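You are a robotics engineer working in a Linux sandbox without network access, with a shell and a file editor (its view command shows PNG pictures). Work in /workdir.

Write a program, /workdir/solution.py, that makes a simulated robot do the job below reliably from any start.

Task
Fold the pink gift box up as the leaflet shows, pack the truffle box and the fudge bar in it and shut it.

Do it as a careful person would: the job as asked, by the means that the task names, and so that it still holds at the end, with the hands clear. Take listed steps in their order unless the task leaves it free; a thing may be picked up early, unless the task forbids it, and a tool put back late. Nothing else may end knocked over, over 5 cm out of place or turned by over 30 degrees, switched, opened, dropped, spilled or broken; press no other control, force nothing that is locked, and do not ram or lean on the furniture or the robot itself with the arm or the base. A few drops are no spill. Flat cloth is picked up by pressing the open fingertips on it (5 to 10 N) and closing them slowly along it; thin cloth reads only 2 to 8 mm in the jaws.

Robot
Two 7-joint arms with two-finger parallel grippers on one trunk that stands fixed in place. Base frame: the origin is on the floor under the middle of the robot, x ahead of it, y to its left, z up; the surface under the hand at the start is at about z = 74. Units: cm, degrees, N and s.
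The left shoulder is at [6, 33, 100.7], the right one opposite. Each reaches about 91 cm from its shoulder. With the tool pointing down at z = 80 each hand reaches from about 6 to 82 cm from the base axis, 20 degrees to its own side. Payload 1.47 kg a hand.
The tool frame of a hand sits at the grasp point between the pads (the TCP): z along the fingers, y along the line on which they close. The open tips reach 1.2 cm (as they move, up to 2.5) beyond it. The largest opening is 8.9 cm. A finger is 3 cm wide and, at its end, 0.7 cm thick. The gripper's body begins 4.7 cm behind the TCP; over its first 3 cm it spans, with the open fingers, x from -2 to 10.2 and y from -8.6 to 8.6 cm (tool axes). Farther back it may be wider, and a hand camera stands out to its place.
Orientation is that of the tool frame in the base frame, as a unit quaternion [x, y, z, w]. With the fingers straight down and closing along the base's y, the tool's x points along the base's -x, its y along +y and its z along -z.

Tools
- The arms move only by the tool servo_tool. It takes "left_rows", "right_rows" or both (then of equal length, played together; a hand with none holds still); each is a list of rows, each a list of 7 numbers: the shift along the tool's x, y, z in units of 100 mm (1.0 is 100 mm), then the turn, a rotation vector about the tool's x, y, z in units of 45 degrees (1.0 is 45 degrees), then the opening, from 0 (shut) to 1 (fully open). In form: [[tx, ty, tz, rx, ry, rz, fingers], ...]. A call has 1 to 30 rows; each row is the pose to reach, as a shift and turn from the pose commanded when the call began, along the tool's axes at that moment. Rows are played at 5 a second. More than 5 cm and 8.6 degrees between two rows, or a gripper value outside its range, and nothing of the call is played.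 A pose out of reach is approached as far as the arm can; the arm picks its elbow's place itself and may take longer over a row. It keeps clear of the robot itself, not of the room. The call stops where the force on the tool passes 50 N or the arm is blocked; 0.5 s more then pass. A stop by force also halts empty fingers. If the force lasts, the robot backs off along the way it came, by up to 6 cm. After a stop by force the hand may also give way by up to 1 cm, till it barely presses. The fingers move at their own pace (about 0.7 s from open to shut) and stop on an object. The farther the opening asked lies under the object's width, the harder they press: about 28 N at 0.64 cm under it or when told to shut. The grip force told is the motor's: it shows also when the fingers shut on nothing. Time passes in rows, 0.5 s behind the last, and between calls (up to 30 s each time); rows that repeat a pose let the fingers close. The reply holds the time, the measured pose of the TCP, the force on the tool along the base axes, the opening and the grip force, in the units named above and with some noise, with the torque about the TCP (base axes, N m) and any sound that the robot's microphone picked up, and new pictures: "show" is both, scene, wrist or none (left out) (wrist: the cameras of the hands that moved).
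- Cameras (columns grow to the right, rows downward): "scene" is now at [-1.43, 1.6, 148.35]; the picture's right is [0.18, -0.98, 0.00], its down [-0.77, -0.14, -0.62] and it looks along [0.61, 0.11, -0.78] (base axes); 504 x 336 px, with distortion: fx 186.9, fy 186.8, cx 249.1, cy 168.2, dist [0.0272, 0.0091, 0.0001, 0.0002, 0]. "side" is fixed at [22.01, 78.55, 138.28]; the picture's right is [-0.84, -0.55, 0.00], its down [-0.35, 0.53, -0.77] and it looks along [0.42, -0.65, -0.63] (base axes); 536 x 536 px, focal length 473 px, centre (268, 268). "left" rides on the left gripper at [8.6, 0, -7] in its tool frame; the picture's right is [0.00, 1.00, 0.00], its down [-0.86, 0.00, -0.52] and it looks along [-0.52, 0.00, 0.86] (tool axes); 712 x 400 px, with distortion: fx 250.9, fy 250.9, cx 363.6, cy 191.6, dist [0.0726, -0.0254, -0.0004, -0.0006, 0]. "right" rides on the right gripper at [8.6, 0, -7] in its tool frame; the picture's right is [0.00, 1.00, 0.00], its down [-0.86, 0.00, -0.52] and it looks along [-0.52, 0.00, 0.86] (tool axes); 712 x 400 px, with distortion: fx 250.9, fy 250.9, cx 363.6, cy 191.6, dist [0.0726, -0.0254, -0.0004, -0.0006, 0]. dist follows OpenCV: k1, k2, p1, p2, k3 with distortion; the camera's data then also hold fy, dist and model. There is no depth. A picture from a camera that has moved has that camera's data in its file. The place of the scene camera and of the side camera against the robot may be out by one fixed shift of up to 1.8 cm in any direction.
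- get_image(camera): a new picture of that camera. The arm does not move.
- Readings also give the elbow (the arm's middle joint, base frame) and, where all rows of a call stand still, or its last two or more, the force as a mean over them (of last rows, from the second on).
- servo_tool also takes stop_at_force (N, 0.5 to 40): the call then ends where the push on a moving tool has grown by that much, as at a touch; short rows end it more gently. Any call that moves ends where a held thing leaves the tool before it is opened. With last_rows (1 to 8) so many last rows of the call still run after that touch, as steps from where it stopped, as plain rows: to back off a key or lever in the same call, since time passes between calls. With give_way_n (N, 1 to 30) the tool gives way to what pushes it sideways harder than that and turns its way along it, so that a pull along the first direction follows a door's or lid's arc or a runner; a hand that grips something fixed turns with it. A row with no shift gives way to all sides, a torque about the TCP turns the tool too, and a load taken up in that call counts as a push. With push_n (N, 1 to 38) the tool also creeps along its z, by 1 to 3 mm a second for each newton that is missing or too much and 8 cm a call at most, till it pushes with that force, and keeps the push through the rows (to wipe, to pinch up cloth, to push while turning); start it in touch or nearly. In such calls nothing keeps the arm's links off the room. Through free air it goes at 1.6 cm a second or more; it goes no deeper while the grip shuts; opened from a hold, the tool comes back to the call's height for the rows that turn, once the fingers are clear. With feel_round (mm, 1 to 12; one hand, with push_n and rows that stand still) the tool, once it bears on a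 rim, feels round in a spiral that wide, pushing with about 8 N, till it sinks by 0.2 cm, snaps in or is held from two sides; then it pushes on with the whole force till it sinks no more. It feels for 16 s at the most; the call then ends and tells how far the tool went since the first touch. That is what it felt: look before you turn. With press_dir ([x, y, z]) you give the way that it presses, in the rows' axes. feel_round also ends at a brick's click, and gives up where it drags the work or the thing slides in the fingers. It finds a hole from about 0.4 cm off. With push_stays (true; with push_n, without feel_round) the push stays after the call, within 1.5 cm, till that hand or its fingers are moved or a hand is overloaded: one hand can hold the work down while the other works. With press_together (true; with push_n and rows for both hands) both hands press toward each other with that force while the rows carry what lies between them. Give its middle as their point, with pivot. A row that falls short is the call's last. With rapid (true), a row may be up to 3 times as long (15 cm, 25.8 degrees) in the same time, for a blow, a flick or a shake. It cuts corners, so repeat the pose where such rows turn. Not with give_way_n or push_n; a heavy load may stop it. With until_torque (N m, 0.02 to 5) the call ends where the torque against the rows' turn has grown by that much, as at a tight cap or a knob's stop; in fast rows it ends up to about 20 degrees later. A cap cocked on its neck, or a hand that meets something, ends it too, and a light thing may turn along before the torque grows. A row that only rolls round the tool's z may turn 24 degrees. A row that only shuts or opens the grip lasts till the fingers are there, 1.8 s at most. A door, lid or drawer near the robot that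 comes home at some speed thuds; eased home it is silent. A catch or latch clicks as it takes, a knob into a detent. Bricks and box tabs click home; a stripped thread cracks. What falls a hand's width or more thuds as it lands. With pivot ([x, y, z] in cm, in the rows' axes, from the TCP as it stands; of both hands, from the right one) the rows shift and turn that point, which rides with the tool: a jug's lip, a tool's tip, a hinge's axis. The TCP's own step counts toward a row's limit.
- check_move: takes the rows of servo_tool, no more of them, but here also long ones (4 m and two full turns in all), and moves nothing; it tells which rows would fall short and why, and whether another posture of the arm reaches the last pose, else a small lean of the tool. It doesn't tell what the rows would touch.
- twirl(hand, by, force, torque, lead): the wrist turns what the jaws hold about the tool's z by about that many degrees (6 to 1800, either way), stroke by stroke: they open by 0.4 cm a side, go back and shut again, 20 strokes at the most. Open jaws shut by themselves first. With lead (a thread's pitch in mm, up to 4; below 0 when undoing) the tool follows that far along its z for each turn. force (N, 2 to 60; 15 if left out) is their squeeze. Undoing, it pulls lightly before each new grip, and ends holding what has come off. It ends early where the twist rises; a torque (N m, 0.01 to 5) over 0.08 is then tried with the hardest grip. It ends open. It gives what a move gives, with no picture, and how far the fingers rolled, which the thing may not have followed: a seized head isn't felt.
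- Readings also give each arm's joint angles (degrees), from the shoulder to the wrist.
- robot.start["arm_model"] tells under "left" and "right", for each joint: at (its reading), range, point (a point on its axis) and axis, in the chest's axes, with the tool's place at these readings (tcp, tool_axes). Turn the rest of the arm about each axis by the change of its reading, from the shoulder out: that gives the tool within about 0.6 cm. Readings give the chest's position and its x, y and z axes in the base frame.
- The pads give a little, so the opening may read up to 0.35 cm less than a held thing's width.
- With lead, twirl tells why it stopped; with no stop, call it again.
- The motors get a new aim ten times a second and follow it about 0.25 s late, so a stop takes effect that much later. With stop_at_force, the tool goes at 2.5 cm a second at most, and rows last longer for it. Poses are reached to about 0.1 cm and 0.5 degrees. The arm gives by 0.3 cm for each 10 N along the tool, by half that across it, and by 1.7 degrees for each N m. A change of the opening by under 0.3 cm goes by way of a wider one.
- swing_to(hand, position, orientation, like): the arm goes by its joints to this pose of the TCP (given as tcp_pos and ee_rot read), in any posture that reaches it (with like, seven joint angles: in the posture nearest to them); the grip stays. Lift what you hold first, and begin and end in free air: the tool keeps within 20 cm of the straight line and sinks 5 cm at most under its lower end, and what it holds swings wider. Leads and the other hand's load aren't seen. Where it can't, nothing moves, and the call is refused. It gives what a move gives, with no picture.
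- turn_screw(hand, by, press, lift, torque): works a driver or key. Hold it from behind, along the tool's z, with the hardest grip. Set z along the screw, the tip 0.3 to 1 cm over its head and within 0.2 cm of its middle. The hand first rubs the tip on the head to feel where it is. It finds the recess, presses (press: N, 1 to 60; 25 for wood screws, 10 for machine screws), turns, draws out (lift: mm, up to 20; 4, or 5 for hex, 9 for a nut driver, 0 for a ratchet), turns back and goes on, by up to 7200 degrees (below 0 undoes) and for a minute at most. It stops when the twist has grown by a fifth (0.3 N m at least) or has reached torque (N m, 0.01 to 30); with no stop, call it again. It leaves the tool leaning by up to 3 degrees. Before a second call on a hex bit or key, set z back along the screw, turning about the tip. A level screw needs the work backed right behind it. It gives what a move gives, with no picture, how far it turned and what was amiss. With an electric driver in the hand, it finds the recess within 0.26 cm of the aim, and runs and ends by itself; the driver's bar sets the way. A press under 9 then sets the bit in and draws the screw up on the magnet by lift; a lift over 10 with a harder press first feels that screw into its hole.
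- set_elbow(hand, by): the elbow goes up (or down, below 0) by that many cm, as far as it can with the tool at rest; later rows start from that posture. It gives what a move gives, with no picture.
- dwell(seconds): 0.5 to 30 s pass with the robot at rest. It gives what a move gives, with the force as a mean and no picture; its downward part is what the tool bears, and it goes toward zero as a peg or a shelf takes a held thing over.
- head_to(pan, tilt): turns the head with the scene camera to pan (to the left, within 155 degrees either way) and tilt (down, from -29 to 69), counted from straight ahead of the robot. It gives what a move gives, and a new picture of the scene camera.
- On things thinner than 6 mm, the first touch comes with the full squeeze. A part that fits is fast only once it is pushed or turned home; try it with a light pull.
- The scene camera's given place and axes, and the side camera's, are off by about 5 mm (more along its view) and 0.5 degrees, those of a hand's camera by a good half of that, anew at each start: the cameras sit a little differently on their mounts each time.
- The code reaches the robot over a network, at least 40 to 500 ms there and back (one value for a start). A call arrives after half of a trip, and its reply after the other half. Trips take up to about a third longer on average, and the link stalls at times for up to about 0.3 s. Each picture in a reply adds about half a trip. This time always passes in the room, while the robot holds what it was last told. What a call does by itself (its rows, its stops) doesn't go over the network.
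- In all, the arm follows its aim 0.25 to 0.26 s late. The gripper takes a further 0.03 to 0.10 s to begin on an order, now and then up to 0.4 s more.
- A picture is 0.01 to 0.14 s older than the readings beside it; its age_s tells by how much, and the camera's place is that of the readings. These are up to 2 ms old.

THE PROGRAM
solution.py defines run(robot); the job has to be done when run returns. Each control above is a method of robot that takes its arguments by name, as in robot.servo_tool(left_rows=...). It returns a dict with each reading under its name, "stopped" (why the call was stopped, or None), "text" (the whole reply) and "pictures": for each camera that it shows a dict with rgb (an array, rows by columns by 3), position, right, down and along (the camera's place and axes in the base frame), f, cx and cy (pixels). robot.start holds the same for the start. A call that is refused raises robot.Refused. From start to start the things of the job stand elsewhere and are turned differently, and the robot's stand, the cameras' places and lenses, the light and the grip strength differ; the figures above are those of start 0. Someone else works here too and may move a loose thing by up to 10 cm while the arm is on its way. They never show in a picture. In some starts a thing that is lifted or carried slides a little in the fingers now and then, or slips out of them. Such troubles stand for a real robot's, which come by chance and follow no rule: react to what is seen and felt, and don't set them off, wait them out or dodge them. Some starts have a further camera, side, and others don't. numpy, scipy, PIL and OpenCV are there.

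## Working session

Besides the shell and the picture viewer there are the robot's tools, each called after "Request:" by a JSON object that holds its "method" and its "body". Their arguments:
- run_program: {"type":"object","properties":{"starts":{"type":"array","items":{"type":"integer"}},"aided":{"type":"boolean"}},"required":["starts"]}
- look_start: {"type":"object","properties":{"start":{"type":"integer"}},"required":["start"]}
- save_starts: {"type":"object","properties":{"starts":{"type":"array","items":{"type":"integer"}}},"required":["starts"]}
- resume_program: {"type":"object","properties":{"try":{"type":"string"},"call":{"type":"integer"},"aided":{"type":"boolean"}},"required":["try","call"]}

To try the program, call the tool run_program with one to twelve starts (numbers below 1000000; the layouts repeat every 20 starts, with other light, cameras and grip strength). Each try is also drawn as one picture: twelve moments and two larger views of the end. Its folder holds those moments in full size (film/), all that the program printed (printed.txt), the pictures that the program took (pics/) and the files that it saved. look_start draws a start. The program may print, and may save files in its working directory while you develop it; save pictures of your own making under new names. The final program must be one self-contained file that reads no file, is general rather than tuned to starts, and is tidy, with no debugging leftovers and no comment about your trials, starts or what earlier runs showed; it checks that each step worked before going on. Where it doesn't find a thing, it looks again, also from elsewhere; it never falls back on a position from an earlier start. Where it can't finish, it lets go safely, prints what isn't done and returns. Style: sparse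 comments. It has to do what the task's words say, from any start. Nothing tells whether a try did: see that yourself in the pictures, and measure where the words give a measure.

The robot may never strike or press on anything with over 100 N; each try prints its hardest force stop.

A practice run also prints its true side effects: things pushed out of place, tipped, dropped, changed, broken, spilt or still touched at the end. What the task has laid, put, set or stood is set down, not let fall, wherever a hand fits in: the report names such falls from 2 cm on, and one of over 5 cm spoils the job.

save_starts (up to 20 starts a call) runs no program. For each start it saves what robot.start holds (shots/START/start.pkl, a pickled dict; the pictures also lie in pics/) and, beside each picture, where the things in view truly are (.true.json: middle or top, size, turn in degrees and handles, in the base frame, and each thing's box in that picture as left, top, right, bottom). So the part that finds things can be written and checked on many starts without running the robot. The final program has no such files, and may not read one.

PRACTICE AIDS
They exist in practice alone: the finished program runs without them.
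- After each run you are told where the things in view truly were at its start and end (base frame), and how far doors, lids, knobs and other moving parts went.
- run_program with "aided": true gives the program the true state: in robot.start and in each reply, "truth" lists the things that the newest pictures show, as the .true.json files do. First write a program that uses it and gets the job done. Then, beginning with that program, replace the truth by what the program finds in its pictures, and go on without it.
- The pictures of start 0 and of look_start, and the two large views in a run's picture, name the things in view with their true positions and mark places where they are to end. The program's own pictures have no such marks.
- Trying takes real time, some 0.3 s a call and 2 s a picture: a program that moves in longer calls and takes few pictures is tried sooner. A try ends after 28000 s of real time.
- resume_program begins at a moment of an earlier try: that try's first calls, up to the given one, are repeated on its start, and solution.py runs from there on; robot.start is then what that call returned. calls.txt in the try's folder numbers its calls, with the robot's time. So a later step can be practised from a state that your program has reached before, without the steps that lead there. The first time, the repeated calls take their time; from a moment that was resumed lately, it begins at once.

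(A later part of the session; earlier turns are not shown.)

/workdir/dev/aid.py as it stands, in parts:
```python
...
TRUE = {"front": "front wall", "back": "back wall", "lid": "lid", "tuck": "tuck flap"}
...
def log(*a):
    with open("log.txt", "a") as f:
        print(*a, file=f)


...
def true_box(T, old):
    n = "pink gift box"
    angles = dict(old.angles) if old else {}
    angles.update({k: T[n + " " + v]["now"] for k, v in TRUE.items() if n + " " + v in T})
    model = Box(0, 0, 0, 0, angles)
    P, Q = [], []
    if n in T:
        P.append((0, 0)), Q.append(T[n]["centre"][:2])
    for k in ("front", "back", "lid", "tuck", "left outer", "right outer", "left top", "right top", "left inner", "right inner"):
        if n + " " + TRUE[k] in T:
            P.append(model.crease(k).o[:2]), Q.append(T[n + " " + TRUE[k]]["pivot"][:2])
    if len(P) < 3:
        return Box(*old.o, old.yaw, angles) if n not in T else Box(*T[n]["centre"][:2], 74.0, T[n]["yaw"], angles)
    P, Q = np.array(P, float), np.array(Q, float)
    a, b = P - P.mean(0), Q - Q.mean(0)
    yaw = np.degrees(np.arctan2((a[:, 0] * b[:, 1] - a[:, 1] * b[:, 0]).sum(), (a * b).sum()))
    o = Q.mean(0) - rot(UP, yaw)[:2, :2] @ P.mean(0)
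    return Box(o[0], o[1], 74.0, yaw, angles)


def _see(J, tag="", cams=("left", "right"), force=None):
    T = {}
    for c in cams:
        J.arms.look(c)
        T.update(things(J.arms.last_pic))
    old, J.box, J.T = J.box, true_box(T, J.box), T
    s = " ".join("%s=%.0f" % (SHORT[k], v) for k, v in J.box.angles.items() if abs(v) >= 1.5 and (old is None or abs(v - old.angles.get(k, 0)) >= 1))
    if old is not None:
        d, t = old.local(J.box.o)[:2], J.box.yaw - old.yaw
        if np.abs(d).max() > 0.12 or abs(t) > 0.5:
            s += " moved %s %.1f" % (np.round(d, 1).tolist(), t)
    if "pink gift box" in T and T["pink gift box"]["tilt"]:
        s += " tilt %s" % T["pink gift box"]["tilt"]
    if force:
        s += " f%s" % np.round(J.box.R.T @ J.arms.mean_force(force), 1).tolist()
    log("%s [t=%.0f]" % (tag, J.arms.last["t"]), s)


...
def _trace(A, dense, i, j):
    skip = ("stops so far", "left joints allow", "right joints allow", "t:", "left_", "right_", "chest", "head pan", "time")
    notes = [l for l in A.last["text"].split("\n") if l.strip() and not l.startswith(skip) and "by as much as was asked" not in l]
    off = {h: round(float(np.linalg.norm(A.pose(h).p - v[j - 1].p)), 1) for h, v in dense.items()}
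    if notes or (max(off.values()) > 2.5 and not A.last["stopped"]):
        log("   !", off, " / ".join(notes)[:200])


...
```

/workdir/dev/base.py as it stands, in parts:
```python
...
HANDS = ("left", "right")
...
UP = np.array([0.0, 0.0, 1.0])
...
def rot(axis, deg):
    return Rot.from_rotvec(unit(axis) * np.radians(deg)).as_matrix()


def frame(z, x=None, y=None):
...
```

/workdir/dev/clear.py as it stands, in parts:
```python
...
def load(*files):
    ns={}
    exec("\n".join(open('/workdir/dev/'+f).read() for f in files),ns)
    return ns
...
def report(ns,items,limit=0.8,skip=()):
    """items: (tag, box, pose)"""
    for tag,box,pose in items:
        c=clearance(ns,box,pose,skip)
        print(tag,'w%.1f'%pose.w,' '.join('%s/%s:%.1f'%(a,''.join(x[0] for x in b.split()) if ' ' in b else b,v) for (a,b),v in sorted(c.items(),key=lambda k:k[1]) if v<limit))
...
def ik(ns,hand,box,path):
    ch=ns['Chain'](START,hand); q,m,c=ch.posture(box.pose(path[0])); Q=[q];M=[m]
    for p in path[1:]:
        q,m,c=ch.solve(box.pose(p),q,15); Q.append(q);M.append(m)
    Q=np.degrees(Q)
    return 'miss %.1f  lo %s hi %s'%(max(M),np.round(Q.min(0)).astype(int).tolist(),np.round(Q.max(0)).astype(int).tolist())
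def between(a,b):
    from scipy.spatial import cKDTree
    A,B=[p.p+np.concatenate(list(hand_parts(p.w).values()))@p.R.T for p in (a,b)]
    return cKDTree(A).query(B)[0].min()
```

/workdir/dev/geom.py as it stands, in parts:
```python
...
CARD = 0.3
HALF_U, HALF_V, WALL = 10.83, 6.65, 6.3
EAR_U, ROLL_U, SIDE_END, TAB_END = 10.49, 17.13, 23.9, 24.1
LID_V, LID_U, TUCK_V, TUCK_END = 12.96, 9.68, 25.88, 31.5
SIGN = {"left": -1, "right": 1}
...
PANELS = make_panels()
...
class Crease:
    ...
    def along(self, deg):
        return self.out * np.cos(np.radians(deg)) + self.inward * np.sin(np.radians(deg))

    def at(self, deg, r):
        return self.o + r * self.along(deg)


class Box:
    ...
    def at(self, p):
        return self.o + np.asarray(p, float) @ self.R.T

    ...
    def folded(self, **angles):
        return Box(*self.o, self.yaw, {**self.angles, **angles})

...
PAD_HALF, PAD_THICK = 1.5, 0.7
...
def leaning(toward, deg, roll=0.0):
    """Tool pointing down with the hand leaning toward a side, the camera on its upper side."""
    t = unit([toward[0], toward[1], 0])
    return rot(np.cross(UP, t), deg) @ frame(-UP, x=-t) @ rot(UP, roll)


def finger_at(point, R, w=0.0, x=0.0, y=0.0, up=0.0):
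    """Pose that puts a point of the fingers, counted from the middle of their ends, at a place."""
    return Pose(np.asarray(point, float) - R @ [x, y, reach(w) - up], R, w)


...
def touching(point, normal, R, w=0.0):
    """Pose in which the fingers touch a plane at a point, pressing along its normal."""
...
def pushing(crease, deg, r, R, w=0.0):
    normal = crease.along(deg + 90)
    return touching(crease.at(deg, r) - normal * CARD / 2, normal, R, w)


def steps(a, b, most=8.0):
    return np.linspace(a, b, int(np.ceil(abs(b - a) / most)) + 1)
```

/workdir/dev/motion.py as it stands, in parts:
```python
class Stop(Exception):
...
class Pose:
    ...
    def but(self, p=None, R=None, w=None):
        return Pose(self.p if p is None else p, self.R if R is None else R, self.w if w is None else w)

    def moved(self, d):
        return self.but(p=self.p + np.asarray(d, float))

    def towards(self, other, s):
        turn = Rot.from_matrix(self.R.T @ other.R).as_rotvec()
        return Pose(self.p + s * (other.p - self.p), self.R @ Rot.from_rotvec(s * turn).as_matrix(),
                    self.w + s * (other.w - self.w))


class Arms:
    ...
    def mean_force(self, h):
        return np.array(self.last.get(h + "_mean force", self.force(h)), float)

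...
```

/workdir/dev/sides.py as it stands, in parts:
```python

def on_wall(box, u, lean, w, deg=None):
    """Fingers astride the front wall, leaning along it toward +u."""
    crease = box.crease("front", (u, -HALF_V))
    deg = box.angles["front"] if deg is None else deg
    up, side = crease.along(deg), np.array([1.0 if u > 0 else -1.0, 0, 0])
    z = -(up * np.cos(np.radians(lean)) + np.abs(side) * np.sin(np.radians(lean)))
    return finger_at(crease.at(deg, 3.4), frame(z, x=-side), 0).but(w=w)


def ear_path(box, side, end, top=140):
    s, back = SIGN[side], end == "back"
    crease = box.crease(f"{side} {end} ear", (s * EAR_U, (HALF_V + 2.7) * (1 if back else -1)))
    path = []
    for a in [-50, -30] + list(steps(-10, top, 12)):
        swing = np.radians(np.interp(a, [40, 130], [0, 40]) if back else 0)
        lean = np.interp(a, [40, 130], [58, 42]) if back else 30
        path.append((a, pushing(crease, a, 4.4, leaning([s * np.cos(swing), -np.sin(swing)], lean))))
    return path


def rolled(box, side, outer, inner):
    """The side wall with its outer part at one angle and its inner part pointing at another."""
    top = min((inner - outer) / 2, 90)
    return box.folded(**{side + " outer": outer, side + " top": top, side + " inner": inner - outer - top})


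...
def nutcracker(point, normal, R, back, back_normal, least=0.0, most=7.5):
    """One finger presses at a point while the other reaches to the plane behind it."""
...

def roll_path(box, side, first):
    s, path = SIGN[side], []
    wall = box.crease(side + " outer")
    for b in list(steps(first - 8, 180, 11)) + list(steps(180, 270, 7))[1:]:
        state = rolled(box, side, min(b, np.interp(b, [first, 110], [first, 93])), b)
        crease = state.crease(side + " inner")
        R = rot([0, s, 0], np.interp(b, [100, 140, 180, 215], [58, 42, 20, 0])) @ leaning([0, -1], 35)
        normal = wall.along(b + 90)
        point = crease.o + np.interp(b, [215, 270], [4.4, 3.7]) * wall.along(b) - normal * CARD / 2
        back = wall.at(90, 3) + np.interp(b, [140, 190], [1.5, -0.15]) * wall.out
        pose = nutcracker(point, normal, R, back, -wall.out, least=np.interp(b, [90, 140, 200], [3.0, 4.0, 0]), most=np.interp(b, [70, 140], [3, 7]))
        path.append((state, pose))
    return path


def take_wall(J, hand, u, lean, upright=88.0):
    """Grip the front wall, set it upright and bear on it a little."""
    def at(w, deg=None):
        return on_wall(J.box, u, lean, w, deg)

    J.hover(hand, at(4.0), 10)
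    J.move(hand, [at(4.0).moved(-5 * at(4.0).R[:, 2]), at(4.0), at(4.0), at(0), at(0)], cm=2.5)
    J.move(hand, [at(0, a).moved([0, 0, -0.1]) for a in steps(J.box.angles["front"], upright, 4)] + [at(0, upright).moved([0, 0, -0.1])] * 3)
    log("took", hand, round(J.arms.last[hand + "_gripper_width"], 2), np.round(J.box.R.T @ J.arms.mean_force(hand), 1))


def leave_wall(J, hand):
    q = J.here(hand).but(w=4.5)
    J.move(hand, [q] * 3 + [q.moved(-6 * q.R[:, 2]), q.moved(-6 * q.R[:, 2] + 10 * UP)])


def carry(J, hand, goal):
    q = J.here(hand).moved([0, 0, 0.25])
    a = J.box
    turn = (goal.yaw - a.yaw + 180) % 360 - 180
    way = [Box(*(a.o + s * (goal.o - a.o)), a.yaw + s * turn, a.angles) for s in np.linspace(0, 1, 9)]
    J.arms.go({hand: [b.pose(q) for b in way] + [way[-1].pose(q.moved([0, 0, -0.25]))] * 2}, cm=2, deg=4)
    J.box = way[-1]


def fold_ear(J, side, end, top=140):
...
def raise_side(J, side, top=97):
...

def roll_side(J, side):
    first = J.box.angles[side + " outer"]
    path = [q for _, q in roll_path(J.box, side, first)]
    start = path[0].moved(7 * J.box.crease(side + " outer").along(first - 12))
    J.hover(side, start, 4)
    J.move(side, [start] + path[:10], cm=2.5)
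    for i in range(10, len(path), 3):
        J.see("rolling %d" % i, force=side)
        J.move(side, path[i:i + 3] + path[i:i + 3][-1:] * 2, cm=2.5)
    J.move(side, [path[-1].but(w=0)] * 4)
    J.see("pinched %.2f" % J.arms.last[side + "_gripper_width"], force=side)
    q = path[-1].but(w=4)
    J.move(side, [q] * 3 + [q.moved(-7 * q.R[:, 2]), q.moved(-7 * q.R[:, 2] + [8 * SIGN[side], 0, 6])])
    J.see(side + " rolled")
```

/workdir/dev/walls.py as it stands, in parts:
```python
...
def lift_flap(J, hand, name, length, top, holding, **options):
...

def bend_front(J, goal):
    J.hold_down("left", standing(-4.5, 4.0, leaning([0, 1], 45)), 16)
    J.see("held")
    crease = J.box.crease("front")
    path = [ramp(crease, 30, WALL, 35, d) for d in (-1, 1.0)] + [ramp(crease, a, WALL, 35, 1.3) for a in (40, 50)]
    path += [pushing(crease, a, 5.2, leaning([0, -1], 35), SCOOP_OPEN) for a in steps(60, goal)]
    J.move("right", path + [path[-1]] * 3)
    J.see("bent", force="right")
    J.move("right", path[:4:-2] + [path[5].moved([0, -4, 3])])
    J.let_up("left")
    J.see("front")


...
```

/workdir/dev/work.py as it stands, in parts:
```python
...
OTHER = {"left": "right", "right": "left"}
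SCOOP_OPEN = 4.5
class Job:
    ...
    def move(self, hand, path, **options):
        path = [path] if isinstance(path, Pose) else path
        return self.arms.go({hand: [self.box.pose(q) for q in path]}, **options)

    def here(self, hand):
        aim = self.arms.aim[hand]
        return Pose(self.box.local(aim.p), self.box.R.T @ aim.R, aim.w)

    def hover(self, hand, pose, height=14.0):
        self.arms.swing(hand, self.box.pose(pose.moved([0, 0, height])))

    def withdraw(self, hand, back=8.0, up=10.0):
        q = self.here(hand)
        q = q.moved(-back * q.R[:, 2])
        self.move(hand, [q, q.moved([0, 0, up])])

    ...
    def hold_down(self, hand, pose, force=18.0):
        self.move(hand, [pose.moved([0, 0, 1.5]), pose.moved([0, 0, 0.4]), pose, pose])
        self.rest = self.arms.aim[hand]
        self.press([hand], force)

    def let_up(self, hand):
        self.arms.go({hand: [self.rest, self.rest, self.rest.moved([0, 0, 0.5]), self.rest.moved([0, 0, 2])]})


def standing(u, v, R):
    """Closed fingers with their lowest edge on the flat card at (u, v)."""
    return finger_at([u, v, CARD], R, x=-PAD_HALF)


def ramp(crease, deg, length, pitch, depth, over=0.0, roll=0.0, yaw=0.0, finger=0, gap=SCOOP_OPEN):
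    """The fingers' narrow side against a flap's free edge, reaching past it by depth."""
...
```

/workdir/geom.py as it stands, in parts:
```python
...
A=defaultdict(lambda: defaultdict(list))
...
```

View /workdir/runs/021_start7/film.png

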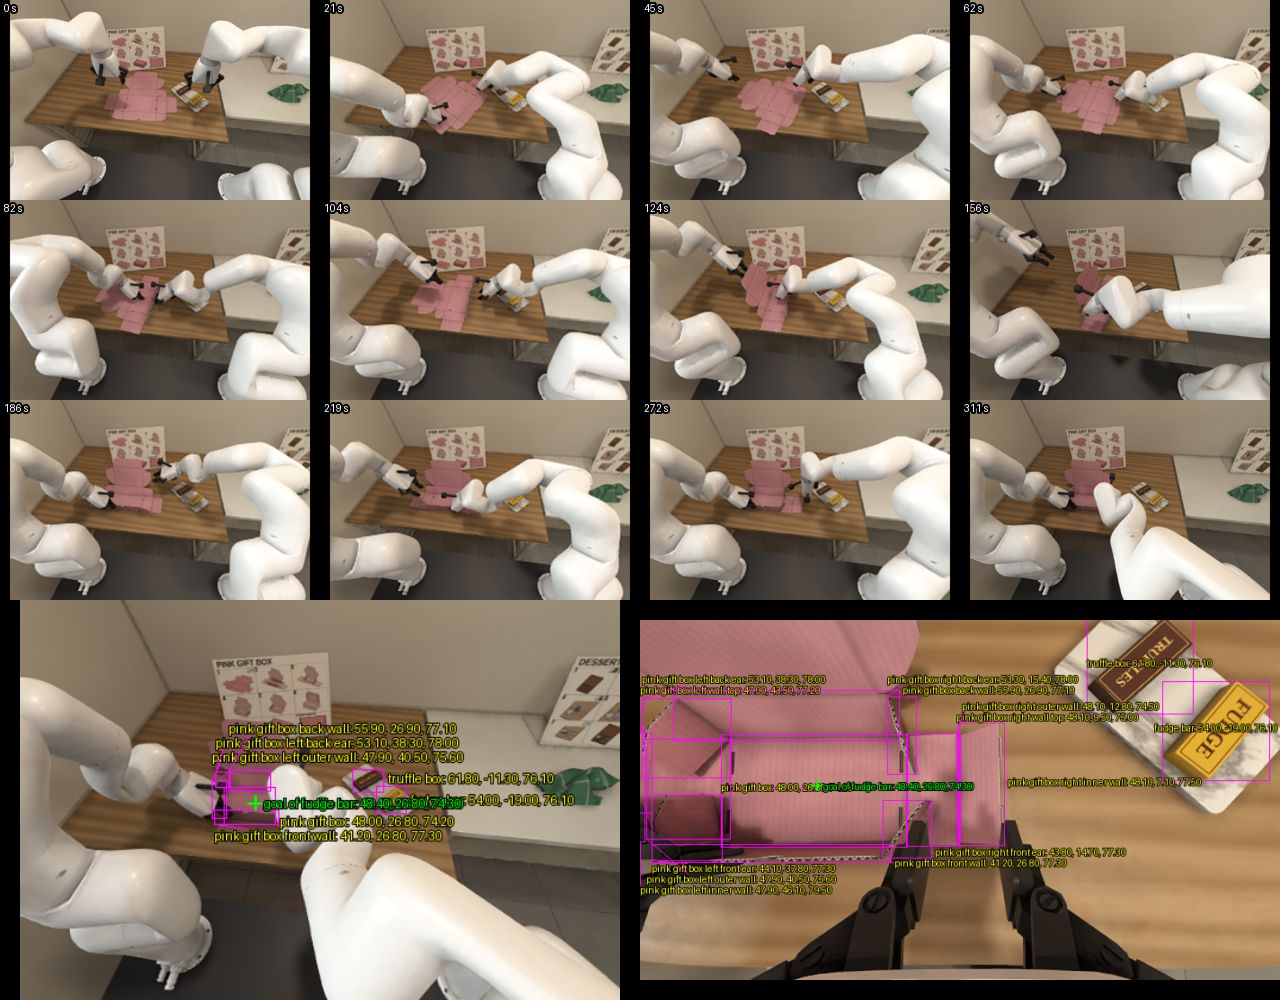

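```bash
cd /workdir/dev
python3 - <<'E'
s=open('sides.py').read()
a=s.index("def roll_path"); b=s.index("def take_wall")
s=s[:a]+'''def lift_path(box, side, top=98):
    """From below a side flap that stands off the table, up to upright."""
    crease, length = box.crease(side + " outer"), SIDE_END - HALF_U
    path = [ramp(crease, a, length, 35, d, gap=0) for a, d in ((14, -1.5), (14, 1.4), (22, 1.7), (30, 2), (38, 2.2), (46, 2.3))]
    return path + [pushing(crease, a, 10.6, leaning(crease.out, 35)) for a in steps(55, top)]


def roll_path(box, side):
    s, path = SIGN[side], []
    wall = box.crease(side + " outer")

    def turned(b):
        return rot([0, s, 0], np.interp(b, [105, 140, 180, 215], [50, 40, 20, 0])) @ leaning([0, -1], 35)

    def contact(b):
        state = rolled(box, side, 92, b)
        normal = wall.along(b + 90)
        return state, state.crease(side + " inner").o + np.interp(b, [110, 140, 215, 270], [3.7, 4.3, 4.3, 3.7]) * wall.along(b) - normal * CARD / 2, normal

    state, point, normal = contact(105)
    a, b = Pose(point, leaning(wall.out, 35), 0), Pose(point, turned(105), 0)
    path += [(state, touching(point, normal, a.towards(b, k).R)) for k in np.linspace(0, 1, 9)]
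    for b in list(steps(105, 180, 11))[1:] + list(steps(180, 270, 7))[1:]:
        state, point, normal = contact(b)
        back = wall.at(90, 3) + np.interp(b, [140, 190], [1.5, -0.15]) * wall.out
        path.append((state, nutcracker(point, normal, turned(b), back, -wall.out, most=np.interp(b, [105, 150], [0, 7]))))
    return path


'''+s[b:]
a=s.index("def roll_side")
s=s[:a]+'''def set_wall(J, hand, deg):
    u, lean, now = J.grip
    J.move(hand, [on_wall(J.box, u, lean, 0, a).moved([0, 0, -0.1]) for a in list(steps(now, deg, 4)) + [deg] * 2])
    J.grip = u, lean, deg


def roll_side(J, side):
    path = lift_path(J.box, side)
    J.hover(side, path[0].moved([2 * SIGN[side], 0, 0]), 10)
    J.move(side, [path[0].moved([2 * SIGN[side], 0, 1])] + path + path[-1:] * 2, cm=2.5)
    J.see("lifted", force=side)
    if J.box.angles[side + " outer"] < 60:
        raise Stop("side not up")
    set_wall(J, OTHER[side], 89)
    path = [q for _, q in roll_path(J.box, side)]
    J.move(side, path[:9] + path[8:9] * 2, cm=2.5)
    for i in range(9, len(path), 3):
        J.see("rolling %d" % i, force=side)
        if not J.move(side, path[i:i + 3] + path[i:i + 3][-1:] * 2, cm=2.5):
            raise Stop("stopped")
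    J.move(side, [path[-1].but(w=0)] * 4)
    J.see("pinched %.2f" % J.arms.last[side + "_gripper_width"], force=side)
    q = path[-1].but(w=4)
    J.move(side, [q] * 3 + [q.moved(-7 * q.R[:, 2]), q.moved(-7 * q.R[:, 2] + [8 * SIGN[side], 0, 6])])
    J.see(side + " rolled")
'''
s=s.replace('''    log("took"''','''    J.grip = u, lean, upright
    log("took"''')
open('sides.py','w').write(s)
s=open('aid.py').read()
s=s.replace('''    skip = (''','''    if "heard" in A.last["text"] or "sound" in A.last["text"]:
        pass
    skip = (''') if 0 else s
s=s.replace('cams=("left", "right"), force=None','cams=("left", "right"), force=None')
s=s.replace('''for k, v in J.box.angles.items() if abs(v) >= 1.5 and (old is None or abs(v - old.angles.get(k, 0)) >= 1))''','''for k, v in J.box.angles.items() if abs(v - (old.angles.get(k, 0) if old else 0)) >= 1.2)''')
s=s.replace('''    if len(P) < 3:
        return Box(*old.o, old.yaw, angles) if n not in T else Box(*T[n]["centre"][:2], 74.0, T[n]["yaw"], angles)
''','''    if len(P) < 3:
        return Box(*old.o, old.yaw, angles) if n not in T else Box(*T[n]["centre"][:2], 74.0, T[n]["yaw"], angles)
''').replace('''for k in ("front", "back", "lid", "tuck", "left outer", "right outer", "left top", "right top", "left inner", "right inner"):
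        if n + " " + TRUE[k] in T:''','''for k in ("front", "back", "lid", "tuck", "left outer", "right outer", "left top", "right top", "left inner", "right inner"):
        chain, seen = k, True
        while chain != "base":
            seen, chain = seen and n + " " + TRUE[chain] in T, PANELS[chain][0]
        if seen:''')
open('aid.py','w').write(s)
E
cat > t1.py <<'E'
from clear import *
ns=load('base.py','kin.py','motion.py','geom.py','work.py','sides.py'); globals().update({k:v for k,v in ns.items() if k[0]!='_'})
b=Box(48,27,74,-90,{'front':88,'back':80,'lid':8,'right back ear':90,'right front ear':90})
report(ns,[(i,b.folded(**{'right outer':30}),p) for i,p in enumerate(lift_path(b,'right')[:3])],limit=1.5)
P=roll_path(b,'right')
report(ns,[((round(s.angles['right outer']),round(s.angles['right top']+s.angles['right inner'])),s,p) for s,p in P[::3]],limit=1.2,skip=('right front ear','right back ear','right top'))
for h in HANDS: print(h,ik(ns,h,b,lift_path(b,h)+[p for a,p in roll_path(b,h)]))
print(min(between(on_wall(b,-5,-35,0),p) for s,p in P))
E
python3 t1.py; grep -n -E " 24[0-3]\.[0-9] s" ../runs/021_start7/calls.txt
cat > e10.py <<'E'


def run(robot):
    J = Job(robot)
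    J.see("start", ("left", "scene", "right"))
    J.grip = 5, 35, 88
    J.arms.aim["right"].w = 0
    set_wall(J, "right", 75)
    raise_side(J, "left")
    leave_wall(J, "right")
    J.see("left")
    take_wall(J, "left", -5, -35, 75)
    J.see("held")
    raise_side(J, "right")
    roll_side(J, "right")
    leave_wall(J, "left")
    J.see("left")
    take_wall(J, "right", 5, 35, J.box.angles["front"])
    J.see("held")
    roll_side(J, "left")
    leave_wall(J, "right")
    J.see("left", ("left", "right", "scene"))
E
./build.sh base.py kin.py motion.py geom.py work.py walls.py sides.py table.py aid.py e10.py
```

```text
0 w0.0 
1 w0.0 pad+/table:0.3 pad-/table:0.3
2 w0.0 
(92, 13) w0.0 pad+/ri:0.0 pad-/ri:0.0
(92, 13) w0.0 pad-/ri:0.0 pad+/ri:0.3
(92, 13) w0.0 pad-/ri:0.0 pad+/ri:0.3
(92, 24) w1.7 pad-/ri:0.0 pad+/ri:0.7
(92, 56) w5.7 pad-/ri:0.0 pad+/ro:0.8
(92, 88) w5.1 pad+/ro:0.0 pad-/ri:0.0 pad+/ri:1.0
(92, 109) w4.6 pad+/ro:0.0 pad-/ri:0.0 pad+/ri:0.7
(92, 130) w3.9 pad+/ro:0.0 pad-/ri:0.0 pad+/ri:0.6 link+/ro:1.1
(92, 150) w2.7 pad+/ro:0.0 pad-/ri:0.0 link+/ro:0.2 pad+/ri:0.6 link+/ri:0.8
(92, 171) w1.4 pad+/ro:0.0 pad-/ri:0.0 link+/ro:0.0 link-/ri:0.6 pad+/ri:0.6 link+/ri:0.7 pad-/ro:1.2
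left miss 0.0  lo [-44, -2, -28, 107, 26, 2, -152] hi [29, 32, 7, 151, 152, 68, -79]
right miss 0.8  lo [24, 22, -45, 20, 48, -72, -118] hi [96, 82, 40, 125, 162, 30, -33]
4.698871918667314
171:171 242.3 s servo_tool
172:172 242.4 s get_image
173:173 242.6 s get_image
```

```bash
cd /workdir/dev; sed -i 's/np.interp(b, \[105, 140, 180, 215\], \[50, 40, 20, 0\])/np.interp(b, [180, 215], [20, 0])/' sides.py; python3 t1.py | tail -11; ./build.sh base.py kin.py motion.py geom.py work.py walls.py sides.py table.py aid.py e10.py
```

```text
(92, 13) w0.0 pad-/ri:0.0 pad+/ri:0.6
(92, 24) w1.7 pad-/ri:0.0
(92, 56) w4.9 pad-/ri:0.0
(92, 88) w5.1 pad+/ro:0.0 pad-/ri:0.0 pad+/ri:1.0
(92, 109) w4.6 pad+/ro:0.0 pad-/ri:0.0 pad+/ri:0.7
(92, 130) w3.9 pad+/ro:0.0 pad-/ri:0.0 pad+/ri:0.6 link+/ro:1.1
(92, 150) w2.7 pad+/ro:0.0 pad-/ri:0.0 link+/ro:0.2 pad+/ri:0.6 link+/ri:0.8
(92, 171) w1.4 pad+/ro:0.0 pad-/ri:0.0 link+/ro:0.0 link-/ri:0.6 pad+/ri:0.6 link+/ri:0.7 pad-/ro:1.2
left miss 0.0  lo [-44, -9, -28, 107, 26, 2, -152] hi [29, 32, 7, 153, 152, 68, -80]
right miss 0.0  lo [24, 22, -43, 97, -48, -10, -118] hi [92, 39, 22, 125, 67, 33, 102]
4.698871918667314
```

Request:
{"method": "resume_program", "body": {"try": "021_start7", "call": 173, "aided": true}}

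```text
start 7: the program crashed; ended at 317 s after 61 calls; force stops 1, the hardest at 52 N; side effects: gift front is still touched; gift right roll is still touched; gift right inner is still touched; picture: runs/022_start7/film.png
truly, at the start (base frame, cm): pink gift box middle [48.2, 17.1, 74.1], turned -87.0 degrees; truffle box middle [61.8, -11.3, 76.1], turned 131.0 degrees; pink gift box inside top [48.6, 17.2, 74.3], turned -87.0 degrees; fudge bar middle [54.0, -19.0, 76.1], turned 138.0 degrees; pink gift box left front ear middle [37.7, 30.0, 74.1], turned to -0.0 degrees (shut 90.0, open 0.0); pink gift box left outer wall middle [47.4, 31.1, 74.1], turned to 0.0 degrees (shut 90.0, open 0.0); pink gift box right inner wall middle [49.5, -3.7, 74.1], turned to 0.0 degrees (shut 90.0, open 0.0); pink gift box left wall top middle [47.2, 34.6, 74.1], turned to 0.0 degrees (shut 90.0, open 0.0); marble slab middle [57.9, -15.2, 74.6], turned 135.0 degrees; pink gift box front wall middle [38.4, 16.6, 74.1], turned to 0.0 degrees (shut 90.0, open 0.0); pink gift box left inner wall middle [47.0, 38.0, 74.1], turned to 0.0 degrees (shut 90.0, open 0.0); pink gift box right wall top middle [49.3, -0.3, 74.1], turned to 0.0 degrees (shut 90.0, open 0.0); pink gift box left back ear middle [57.1, 31.2, 74.1], turned to 0.0 degrees (shut 90.0, open 0.0); pink gift box right front ear middle [39.4, 3.1, 74.1], turned to -0.0 degrees (shut 90.0, open 0.0); pink gift box right outer wall middle [49.0, 3.2, 74.1], turned to 0.0 degrees (shut 90.0, open 0.0); pink gift box back wall middle [58.0, 17.7, 74.1], turned to -0.0 degrees (shut 90.0, open 0.0)
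truly, at the end (base frame, cm): pink gift box middle [48.2, 27.2, 74.1], turned -88.0 degrees; truffle box middle [61.8, -11.3, 76.1], turned 131.0 degrees; pink gift box inside top [48.6, 27.2, 74.3], turned -88.0 degrees; fudge bar middle [54.0, -19.0, 76.1], turned 138.0 degrees; pink gift box right wall top middle [48.5, 16.4, 80.8], turned to 5.7 degrees (shut 90.0, open 0.0); pink gift box right inner wall middle [48.4, 19.5, 80.6], turned to 93.1 degrees (shut 90.0, open 0.0); pink gift box left front ear middle [44.2, 37.8, 77.3], turned to 84.4 degrees (shut 90.0, open 0.0); pink gift box right outer wall middle [48.5, 16.4, 77.3], turned to 90.5 degrees (shut 90.0, open 0.0); pink gift box front wall middle [41.5, 27.0, 77.3], turned to 88.4 degrees (shut 90.0, open 0.0); pink gift box right front ear middle [44.8, 16.6, 77.3], turned to 90.2 degrees (shut 90.0, open 0.0); pink gift box right back ear middle [53.4, 16.8, 78.0], turned to 90.9 degrees (shut 90.0, open 0.0); pink gift box left outer wall middle [47.9, 40.4, 76.2], turned to 40.1 degrees (shut 90.0, open 0.0); pink gift box right lid wing middle [59.0, 15.4, 86.5], turned to -1.3 degrees (shut 90.0, open 0.0); pink gift box left wall top middle [47.8, 43.1, 78.4], turned to 1.2 degrees (shut 90.0, open 0.0); pink gift box left back ear middle [53.0, 38.7, 78.0], turned to 72.0 degrees (shut 90.0, open 0.0); pink gift box left inner wall middle [47.7, 45.6, 80.8], turned to 1.3 degrees (shut 90.0, open 0.0)
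truly, parts that move: pink gift box left front ear turns from 90 (shut) to 0 (open) degrees: -0 at the start, -7.1 to 138.5 on the way, 84.4 at the end; pink gift box left outer wall turns from 90 (shut) to 0 (open) degrees: 0 at the start, 0 to 90.1 on the way, 40.1 at the end; pink gift box right inner wall turns from 90 (shut) to 0 (open) degrees: 0 at the start, 0 to 94.7 on the way, 93.1 at the end; pink gift box left wall top turns from 90 (shut) to 0 (open) degrees: 0 at the start, 0 to 7.4 on the way, 1.2 at the end; pink gift box front wall turns from 90 (shut) to 0 (open) degrees: 0 at the start, 0 to 88.7 on the way, 88.4 at the end; pink gift box left inner wall turns from 90 (shut) to 0 (open) degrees: 0 at the start, 0 to 6.8 on the way, 1.3 at the end; pink gift box right wall top turns from 90 (shut) to 0 (open) degrees: 0 at the start, 0 to 28.1 on the way, 5.7 at the end; pink gift box left back ear turns from 90 (shut) to 0 (open) degrees: 0 at the start, -2.6 to 136.9 on the way, 72 at the end
Traceback (most recent call last):
  File "solution.py", line 827, in run
    roll_side(J, "right")
    ~~~~~~~~~^^^^^^^^^^^^
  File "solution.py", line 700, in roll_side
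    raise Stop("stopped")
<run_path>.Stop: stopped
```

```bash
cd /workdir/dev; ./lg 1 230; cat $(ls -d ../runs/*/ | tail -1)printed.txt | tail -5
```

```text
== 022_start7/
start [t=243] front=88 back=67 Lfe=73 Lbe=72 Lw=-1 Rfe=73 Rbe=71 Rw=-1
raised [t=257] front=75 Lo=90 Lt=7 Li=7 Lfe=90 Lbe=91 lid=8 moved [0.2, -0.0] -0.4 f[-1.0, -0.1, 0.1]
left side [t=260] Lo=45 Lt=1 Li=1 Lfe=73
left [t=264] Lbe=72
took left 0.27 [ 0.5 -0.7  3.1]
held [t=271] 
raised [t=285] Ro=91 Ri=7 Rfe=91 Rbe=92 Rt=7 f[0.9, -0.2, 0.6]
right side [t=288] Ro=45 Ri=1 Rfe=73 Rt=1
lifted [t=296] Ro=92 Ri=7 Rfe=95 Rbe=94 Rt=8 f[1.9, 0.8, -0.2]
rolling 9 [t=303] front=89 Lo=40 Lfe=85 Rfe=90 Rbe=91 f[1.8, -0.4, -0.2]
rolling 12 [t=305] Ri=14 Rbe=95 Rt=28 f[1.4, 0.4, 2.0]
rolling 15 [t=307] Ri=59 Rbe=93 Rt=17 f[1.9, 1.5, 4.1]
rolling 18 [t=309] Ri=86 Rbe=91 Rt=5 moved [-0.2, 0.0] 0.4 f[8.1, -1.3, 14.7]
rolling 21 [t=311] Ri=91 Rfe=93 Rt=2 f[6.2, 1.3, 23.3]
   ! {'right': 2.9} 
rolling 24 [t=313] Ri=93 Rfe=92 f[3.3, -2.4, 35.4]
   ! {'right': 3.5} 
rolling 27 [t=315] Ri=95 Rfe=90 f[-3.2, 1.0, 40.1]
   ! {'right': 4.9} stopped in row 4 (right hand): the force on the tool passed its limit at 52 N (the readings are from after the stop); the commanded pose is now the measured one
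    roll_side(J, "right")
    ~~~~~~~~~^^^^^^^^^^^^
  File "solution.py", line 700, in roll_side
    raise Stop("stopped")
<run_path>.Stop: stopped
```

```bash
cd /workdir; ls runs | tail -2; ls runs/022_start7/pics | tail -8; ls runs/022_start7/film | tail -3
```

```text
021_start7
022_start7
266_left.json
266_left.png
267_right.json
267_right.png
269_left.json
269_left.png
270_right.json
270_right.png
09_285s.png
10_303s.png
11_317s.png
```

View /workdir/runs/022_start7/film.png

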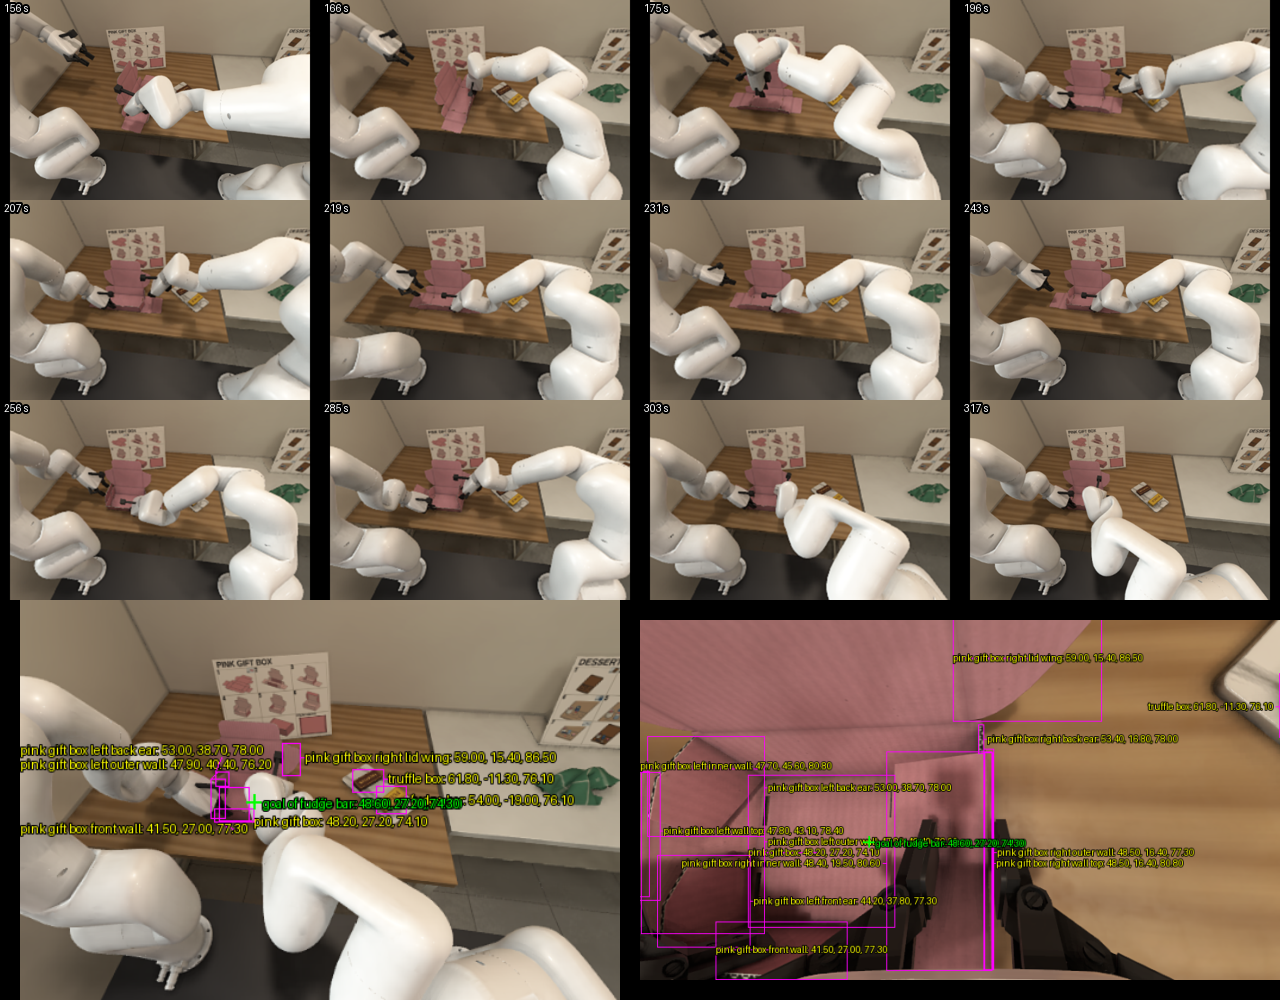

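```bash
cd /workdir/dev
python3 - <<'E'
s=open('walls.py').read()
a=s.index("def bend_front"); 
s=s[:a]+'''def bend_front(J):
    J.hold_down("left", standing(-4.5, 4.0, leaning([0, 1], 45)), 18)
    J.see("held")
    crease = J.box.crease("front")
    path = [ramp(crease, 30, WALL, 35, d) for d in (-1, 1.0)] + [ramp(crease, a, WALL, 35, 1.3) for a in (40, 50)]
    for a in steps(60, 180):
        point = crease.at(a, np.interp(a, [60, 100, 180], [5.0, 5.6, 4.4])) - crease.along(a + 90) * CARD / 2
        path.append(finger_at(point, leaning([0, -1], np.interp(a, [60, 110], [35, 3])), SCOOP_OPEN, x=PAD_HALF))
    J.move("right", path + [path[-1]] * 3)
    J.see("bent", force="right")
    for _ in range(3):
        J.move("right", [J.here("right").moved([0, 0.1, -0.4])] * 4)
        J.see("bent", force="right")
        if J.arms.mean_force("right")[2] > 26:
            break
    J.move("right", path[:5:-2] + [path[6].moved([0, -4, 3])])
    J.let_up("left")
    J.see("front")


def bend_back(J, goal):
    holding = standing(-21, 1, leaning([-0.3, -1], 35))
    J.withdraw("right", 4, 12)
    J.hover("right", holding)
    J.hold_down("right", holding, 16)
    J.see("held")
    crease = J.box.crease("back", (-4, HALF_V))
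    first = J.box.angles["back"] - 6
    angles = steps(first, goal, 5)
    path = [pushing(crease, a, np.interp(a, [70, 125], [16.5, 10]), leaning([0, 1], np.interp(a, [45, 110], [65, 30])), SCOOP_OPEN) for a in angles]
    away = path[0].moved(-11 * crease.along(first + 180))
    J.move("left", [away] + path + [path[-1]] * 3)
    J.see("bent", force="left")
    back = [q for q, a in zip(path, angles) if a > 62][::-2]
    J.move("left", back + [back[-1].moved([0, 6, 0])])
    J.let_up("right")
    J.see("back")
'''
open('walls.py','w').write(s)
s=open('sides.py').read()
a=s.index("def on_wall"); b=s.index("def ear_path")
s=s[:a]+'''def astride(box, name, u, lean, w, r):
    """Fingers on both sides of an upright panel, leaning along it toward the nearer end."""
    crease = box.crease(name, (u, PANELS[name][1][1]))
    deg, side = box.angles.get(name, 0), np.array([np.sign(u), 0, 0])
    z = -(crease.along(deg) * np.cos(np.radians(lean)) + side * np.sin(np.radians(lean)))
    return finger_at(crease.at(deg, r), frame(z, x=-side), 0).but(w=w)


'''+s[b:]
a=s.index("def take_wall"); b=s.index("def carry")
s=s[:a]+'''def take(J, hand, name, u, lean, **angles):
    """Grip the front wall or the tuck flap, set it to these angles and bear on it a little."""
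    r, w = {"front": (3.4, 4.0), "tuck": (2.2, 6.0)}[name]
    J.grip = lambda box, w=0.0: astride(box, name, u, lean, w, r)
    q = J.grip(J.box, w)
    J.hover(hand, q, 10)
    J.move(hand, [q.moved(-5.5 * q.R[:, 2]), q, q, q.but(w=0), q.but(w=0)], cm=2.5)
    set_held(J, hand, **angles)
    log("took", hand, round(J.arms.last[hand + "_gripper_width"], 2), np.round(J.box.R.T @ J.arms.mean_force(hand), 1))


def set_held(J, hand, **angles):
    way = [J.box.folded(**{k: J.box.angles.get(k, 0) * (1 - s) + a * s for k, a in angles.items()}) for s in (0.25, 0.5, 0.75, 1, 1, 1)]
    J.move(hand, [J.grip(b).moved([0, 0, -0.12]) for b in way], cm=1.5, deg=4)
    J.box = way[-1]


def leave(J, hand):
    q = J.here(hand).but(w=4.5)
    J.move(hand, [q] * 3 + [q.moved(-6 * q.R[:, 2]), q.moved(-6 * q.R[:, 2] + 8 * UP)])


'''+s[b:]
a=s.index("def set_wall"); b=s.index("def roll_side")
s=s[:a]+s[b:]
s=s.replace("def roll_side(J, side):","def roll_side(J, side, **held):").replace("set_wall(J, OTHER[side], 89)","set_held(J, OTHER[side], **held)")
s=s.replace('''state.crease(side + " inner").o + np''','''state.crease(side + " inner", (s * 17.8, -1.2)).o + np''')
s=s.replace('''        J.see("rolling %d" % i, force=side)
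''','''        J.see("rolling %d" % i, force=side)
        if np.linalg.norm(J.arms.mean_force(side)) > 25:
            raise Stop("jammed")
''')
open('sides.py','w').write(s)
s=open('aid.py').read()
s+='''

def guarded(steps):
    def run(robot):
        J = Job(robot)
        J.see("start", ("left", "scene", "right"))
        try:
            steps(J)
        except Stop as e:
            log("STOP", e)
    return run
'''
open('aid.py','w').write(s)
E
cat > e10.py <<'E'


@guarded
def run(J):
    bend_front(J)
    J.withdraw("left"), J.withdraw("right")
    lift_flap(J, "left", "back", TUCK_END - HALF_V, 72, standing(0, 0.5, leaning([0, -1], 25)), lift=1.5, over=0.4)
    if J.box.angles["back"] < 20:
        return
    bend_back(J, 135)
    J.withdraw("left"), J.withdraw("right")
    J.see("A")
    take(J, "right", "front", 4, 0, front=88)
    carry(J, "right", Box(48, 27, 74, -90))
    leave(J, "right")
    J.see("carried", ("left", "right", "scene"))
    take(J, "left", "front", -5, 35, front=88)
    fold_ear(J, "right", "back")
    fold_ear(J, "right", "front", 168)
    leave(J, "left")
    J.see("left")
    take(J, "right", "front", 5, 35, front=88)
    fold_ear(J, "left", "back")
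    fold_ear(J, "left", "front", 168)
    set_held(J, "right", front=80)
    raise_side(J, "left")
    leave(J, "right")
    J.see("left")
    take(J, "left", "front", -5, 35, front=80)
    raise_side(J, "right")
    set_held(J, "left", front=91)
    leave(J, "left")
    J.see("left", ("left", "right", "scene"))
    take(J, "left", "tuck", -4, 25)
    J.see("held", ("left", "right", "scene"))
    roll_side(J, "right", back=91, lid=J.box.angles["lid"] + 3)
    leave(J, "left")
    J.see("left", ("left", "right", "scene"))
    take(J, "right", "front", 5, 35, front=89)
    roll_side(J, "left", front=89)
    leave(J, "right")
    J.see("left", ("left", "right", "scene"))
E
./build.sh base.py kin.py motion.py geom.py work.py walls.py sides.py table.py aid.py e10.py; grep -n -E " 8[5-7]\.[0-9] s" ../runs/020_start7/calls.txt
```

```text
60:60 85.7 s servo_tool
61:61 85.8 s get_image
62:62 86.0 s get_image
63:63 87.6 s servo_tool
```

Request:
{"method": "resume_program", "body": {"try": "020_start7", "call": 62, "aided": true}}

```text
start 7: the program ran to its end; ended at 320 s after 168 calls; force stops 2, the hardest at 50 N; side effects: gift right inner is still touched; picture: runs/023_start7/film.png
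truly, at the start (base frame, cm): pink gift box middle [48.2, 17.1, 74.1], turned -87.0 degrees; truffle box middle [61.8, -11.3, 76.1], turned 131.0 degrees; pink gift box inside top [48.6, 17.2, 74.3], turned -87.0 degrees; fudge bar middle [54.0, -19.0, 76.1], turned 138.0 degrees; pink gift box left front ear middle [37.7, 30.0, 74.1], turned to -0.0 degrees (shut 90.0, open 0.0); pink gift box left outer wall middle [47.4, 31.1, 74.1], turned to 0.0 degrees (shut 90.0, open 0.0); pink gift box right inner wall middle [49.5, -3.7, 74.1], turned to 0.0 degrees (shut 90.0, open 0.0); pink gift box left wall top middle [47.2, 34.6, 74.1], turned to 0.0 degrees (shut 90.0, open 0.0); marble slab middle [57.9, -15.2, 74.6], turned 135.0 degrees; pink gift box front wall middle [38.4, 16.6, 74.1], turned to 0.0 degrees (shut 90.0, open 0.0); pink gift box left inner wall middle [47.0, 38.0, 74.1], turned to 0.0 degrees (shut 90.0, open 0.0); pink gift box right wall top middle [49.3, -0.3, 74.1], turned to 0.0 degrees (shut 90.0, open 0.0); pink gift box left back ear middle [57.1, 31.2, 74.1], turned to 0.0 degrees (shut 90.0, open 0.0); pink gift box right front ear middle [39.4, 3.1, 74.1], turned to -0.0 degrees (shut 90.0, open 0.0); pink gift box right outer wall middle [49.0, 3.2, 74.1], turned to 0.0 degrees (shut 90.0, open 0.0); pink gift box back wall middle [58.0, 17.7, 74.1], turned to -0.0 degrees (shut 90.0, open 0.0)
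truly, at the end (base frame, cm): pink gift box middle [57.8, 33.6, 80.3], turned -141.0 degrees; truffle box middle [61.8, -11.3, 76.1], turned 131.0 degrees; pink gift box inside top [58.0, 33.3, 80.0], turned -141.0 degrees; fudge bar middle [54.0, -19.0, 76.1], turned 138.0 degrees; pink gift box right wall top middle [52.4, 22.3, 84.5], turned to 1.4 degrees (shut 90.0, open 0.0); pink gift box right inner wall middle [54.1, 20.1, 86.5], turned to 1.4 degrees (shut 90.0, open 0.0); pink gift box right outer wall middle [50.8, 24.7, 82.5], turned to 84.8 degrees (shut 90.0, open 0.0); pink gift box right front ear middle [50.0, 26.9, 85.4], turned to 89.3 degrees (shut 90.0, open 0.0); pink gift box right back ear middle [53.4, 22.0, 78.7], turned to 87.1 degrees (shut 90.0, open 0.0); pink gift box right lid wing middle [58.8, 13.1, 77.6], turned to 0.2 degrees (shut 90.0, open 0.0); pink gift box front wall middle [57.2, 34.8, 87.5], turned to 89.9 degrees (shut 90.0, open 0.0); pink gift box back wall middle [62.1, 28.1, 75.4], turned to 65.0 degrees (shut 90.0, open 0.0); pink gift box lid middle [68.0, 20.7, 77.2], turned to -0.1 degrees (shut 90.0, open 0.0); pink gift box left front ear middle [66.4, 43.8, 88.6], turned to -40.1 degrees (shut 90.0, open 0.0); pink gift box left back ear middle [70.6, 35.8, 77.8], turned to 71.7 degrees (shut 90.0, open 0.0); pink gift box tuck flap middle [73.8, 13.7, 78.9], turned to 0.9 degrees (shut 90.0, open 0.0)
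truly, parts that move: pink gift box left front ear turns from 90 (shut) to 0 (open) degrees: -0 at the start, -78.9 to -0 on the way, -40.1 at the end; pink gift box left outer wall turns from 90 (shut) to 0 (open) degrees: 0 at the start, -0.3 to 0.9 on the way, -0.1 at the end; pink gift box right inner wall turns from 90 (shut) to 0 (open) degrees: 0 at the start, 0 to 7 on the way, 1.4 at the end; pink gift box left wall top turns from 90 (shut) to 0 (open) degrees: 0 at the start, -0.3 to 0.7 on the way, -0.2 at the end; pink gift box front wall turns from 90 (shut) to 0 (open) degrees: 0 at the start, 0 to 162.1 on the way, 89.9 at the end; pink gift box left inner wall turns from 90 (shut) to 0 (open) degrees: 0 at the start, 0 to 0.4 on the way, 0.2 at the end; pink gift box right wall top turns from 90 (shut) to 0 (open) degrees: 0 at the start, 0 to 7.7 on the way, 1.4 at the end; pink gift box left back ear turns from 90 (shut) to 0 (open) degrees: 0 at the start, -0.4 to 137.4 on the way, 71.7 at the end
```

```bash
cd /workdir/dev; ./lg 1 200
```

```text
== 023_start7/
start [t=86] front=33
press {'left': [1.1, -1.7, 16.9]}
held [t=94] 
bent [t=100] front=161 Lfe=-77 Rfe=-77 f[-3.5, -5.3, 21.5]
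bent [t=102] Lfe=-79 Rfe=-79 f[-5.2, -6.4, 23.5]
bent [t=103]  f[-7.0, -10.3, 29.7]
   ! {'right': 8.4} stopped in row 7 (right hand): the held thing left the tool; the commanded pose is now the measured one
front [t=108] front=93 Lfe=-43 Rfe=-43 moved [-0.1, 1.0] -0.2
press {'right': [1.1, 1.4, 17.7]}
held [t=123] 
scooped [t=133] back=62 lid=12 tuck=4 moved [-0.0, -0.2] 0.1 f[-0.4, 1.1, -0.7]
lifted back [t=138] back=24 lid=0 tuck=1
press {'right': [0.4, 2.0, 14.6]}
held [t=150] 
bent [t=159] back=133 lid=5 f[0.1, 1.3, 0.5]
back [t=163] back=65 lid=1
A [t=167] 
took right 0.31 [-0.3 -0.2  1.6]
carried [t=186] back=59
   swing refused left it found no way there; nothing moved
   ! {'left': 2.2} stopped in row 8 (right hand): the arm was blocked (hand on the other arm); the commanded pose is now the measured one
took left 0.29 [-18.2   0.5  30.6]
ear bent [t=203] Rbe=139 moved [0.4, 0.3] -0.4 f[0.2, -0.2, 0.4]
right back ear [t=206] back=57 Rbe=73
ear bent [t=215] Rfe=162 f[2.2, 2.8, 2.2]
right front ear [t=218] Rfe=87
left [t=222] 
took right 0.3 [-0.6  0.1  2.3]
ear bent [t=238] back=61 Lbe=137 moved [0.2, 0.1] -0.1 f[-0.7, -0.4, 0.7]
left back ear [t=241] back=56 Lbe=72
   ! {'left': 10.1} stopped in row 7 (left hand): the force on the tool passed its limit at 50 N (the readings are from after the stop); the commanded pose is now the measured one
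ear bent [t=246] front=86 moved [0.4, 0.5] -0.7 f[0.4, -0.7, 5.5]
   ! {'left': 11.8} stopped in row 5 (left hand): the force on the tool passed its limit at 50 N (the readings are from after the stop); the commanded pose is now the measured one
left front ear [t=248] front=85 Lfe=-61 moved [3.7, 3.7] -13.5
raised [t=262] front=77 Lfe=-41 moved [2.1, 2.5] -4.4 tilt 1 f[-0.1, 0.0, 0.5]
left side [t=266]  tilt 1
left [t=269]  tilt 1
took left 0.29 [ 0.2 -0.4  0.3]
raised [t=288] Ro=91 Rt=8 Rfe=91 Rbe=92 Ri=7 moved [-0.2, 0.0] 0.4 tilt 1 f[0.7, -0.3, 0.5]
right side [t=292] Ro=45 Rt=1 Rfe=87 Rbe=73 Ri=1 tilt 1
left [t=296] 
   posture left [ -3.  81.  22.  24.   3. 147. -75.] 43.52 0.41
   swing refused left it found no way there; nothing moved
   ! {'left': 13.7} left hand out of reach, approached as far as the arm can: row 4 (row 4: the arm is stretched; short by 0.9 cm and 1.0 degrees)
   ! {'left': 13.4} left hand out of reach, approached as far as the arm can: row 1 (row 1: the arm is stretched; short by 2.2 cm and 2.0 degrees)
   ! {'left': 13.4} left hand out of reach, approached as far as the arm can: row 1 (row 1: the arm is stretched; short by 1.5 cm and 2.0 degrees)
took left 0.0 [-0.3  0.7  0.1]
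held [t=303] 
lifted [t=312] Ro=61 moved [-6.9, 0.3] -11.8 tilt 48 f[-0.2, -0.1, -0.2]
   ! {'left': 3.7} left hand out of reach, approached as far as the arm can: row 1 (row 1: the arm is stretched; short by 1.5 cm and 2.0 degrees)
rolling 9 [t=318] back=64 lid=-0 Ro=74 Rbe=82 moved [-3.4, -1.0] -6.2 tilt 54 f[0.7, -0.5, 0.2]
   ! {'right': 1.3} right hand out of reach, approached as far as the arm can: row 2 (row 2: the arm would meet the other arm; short by 0.4 cm and 1.0 degrees)
STOP stopped
```

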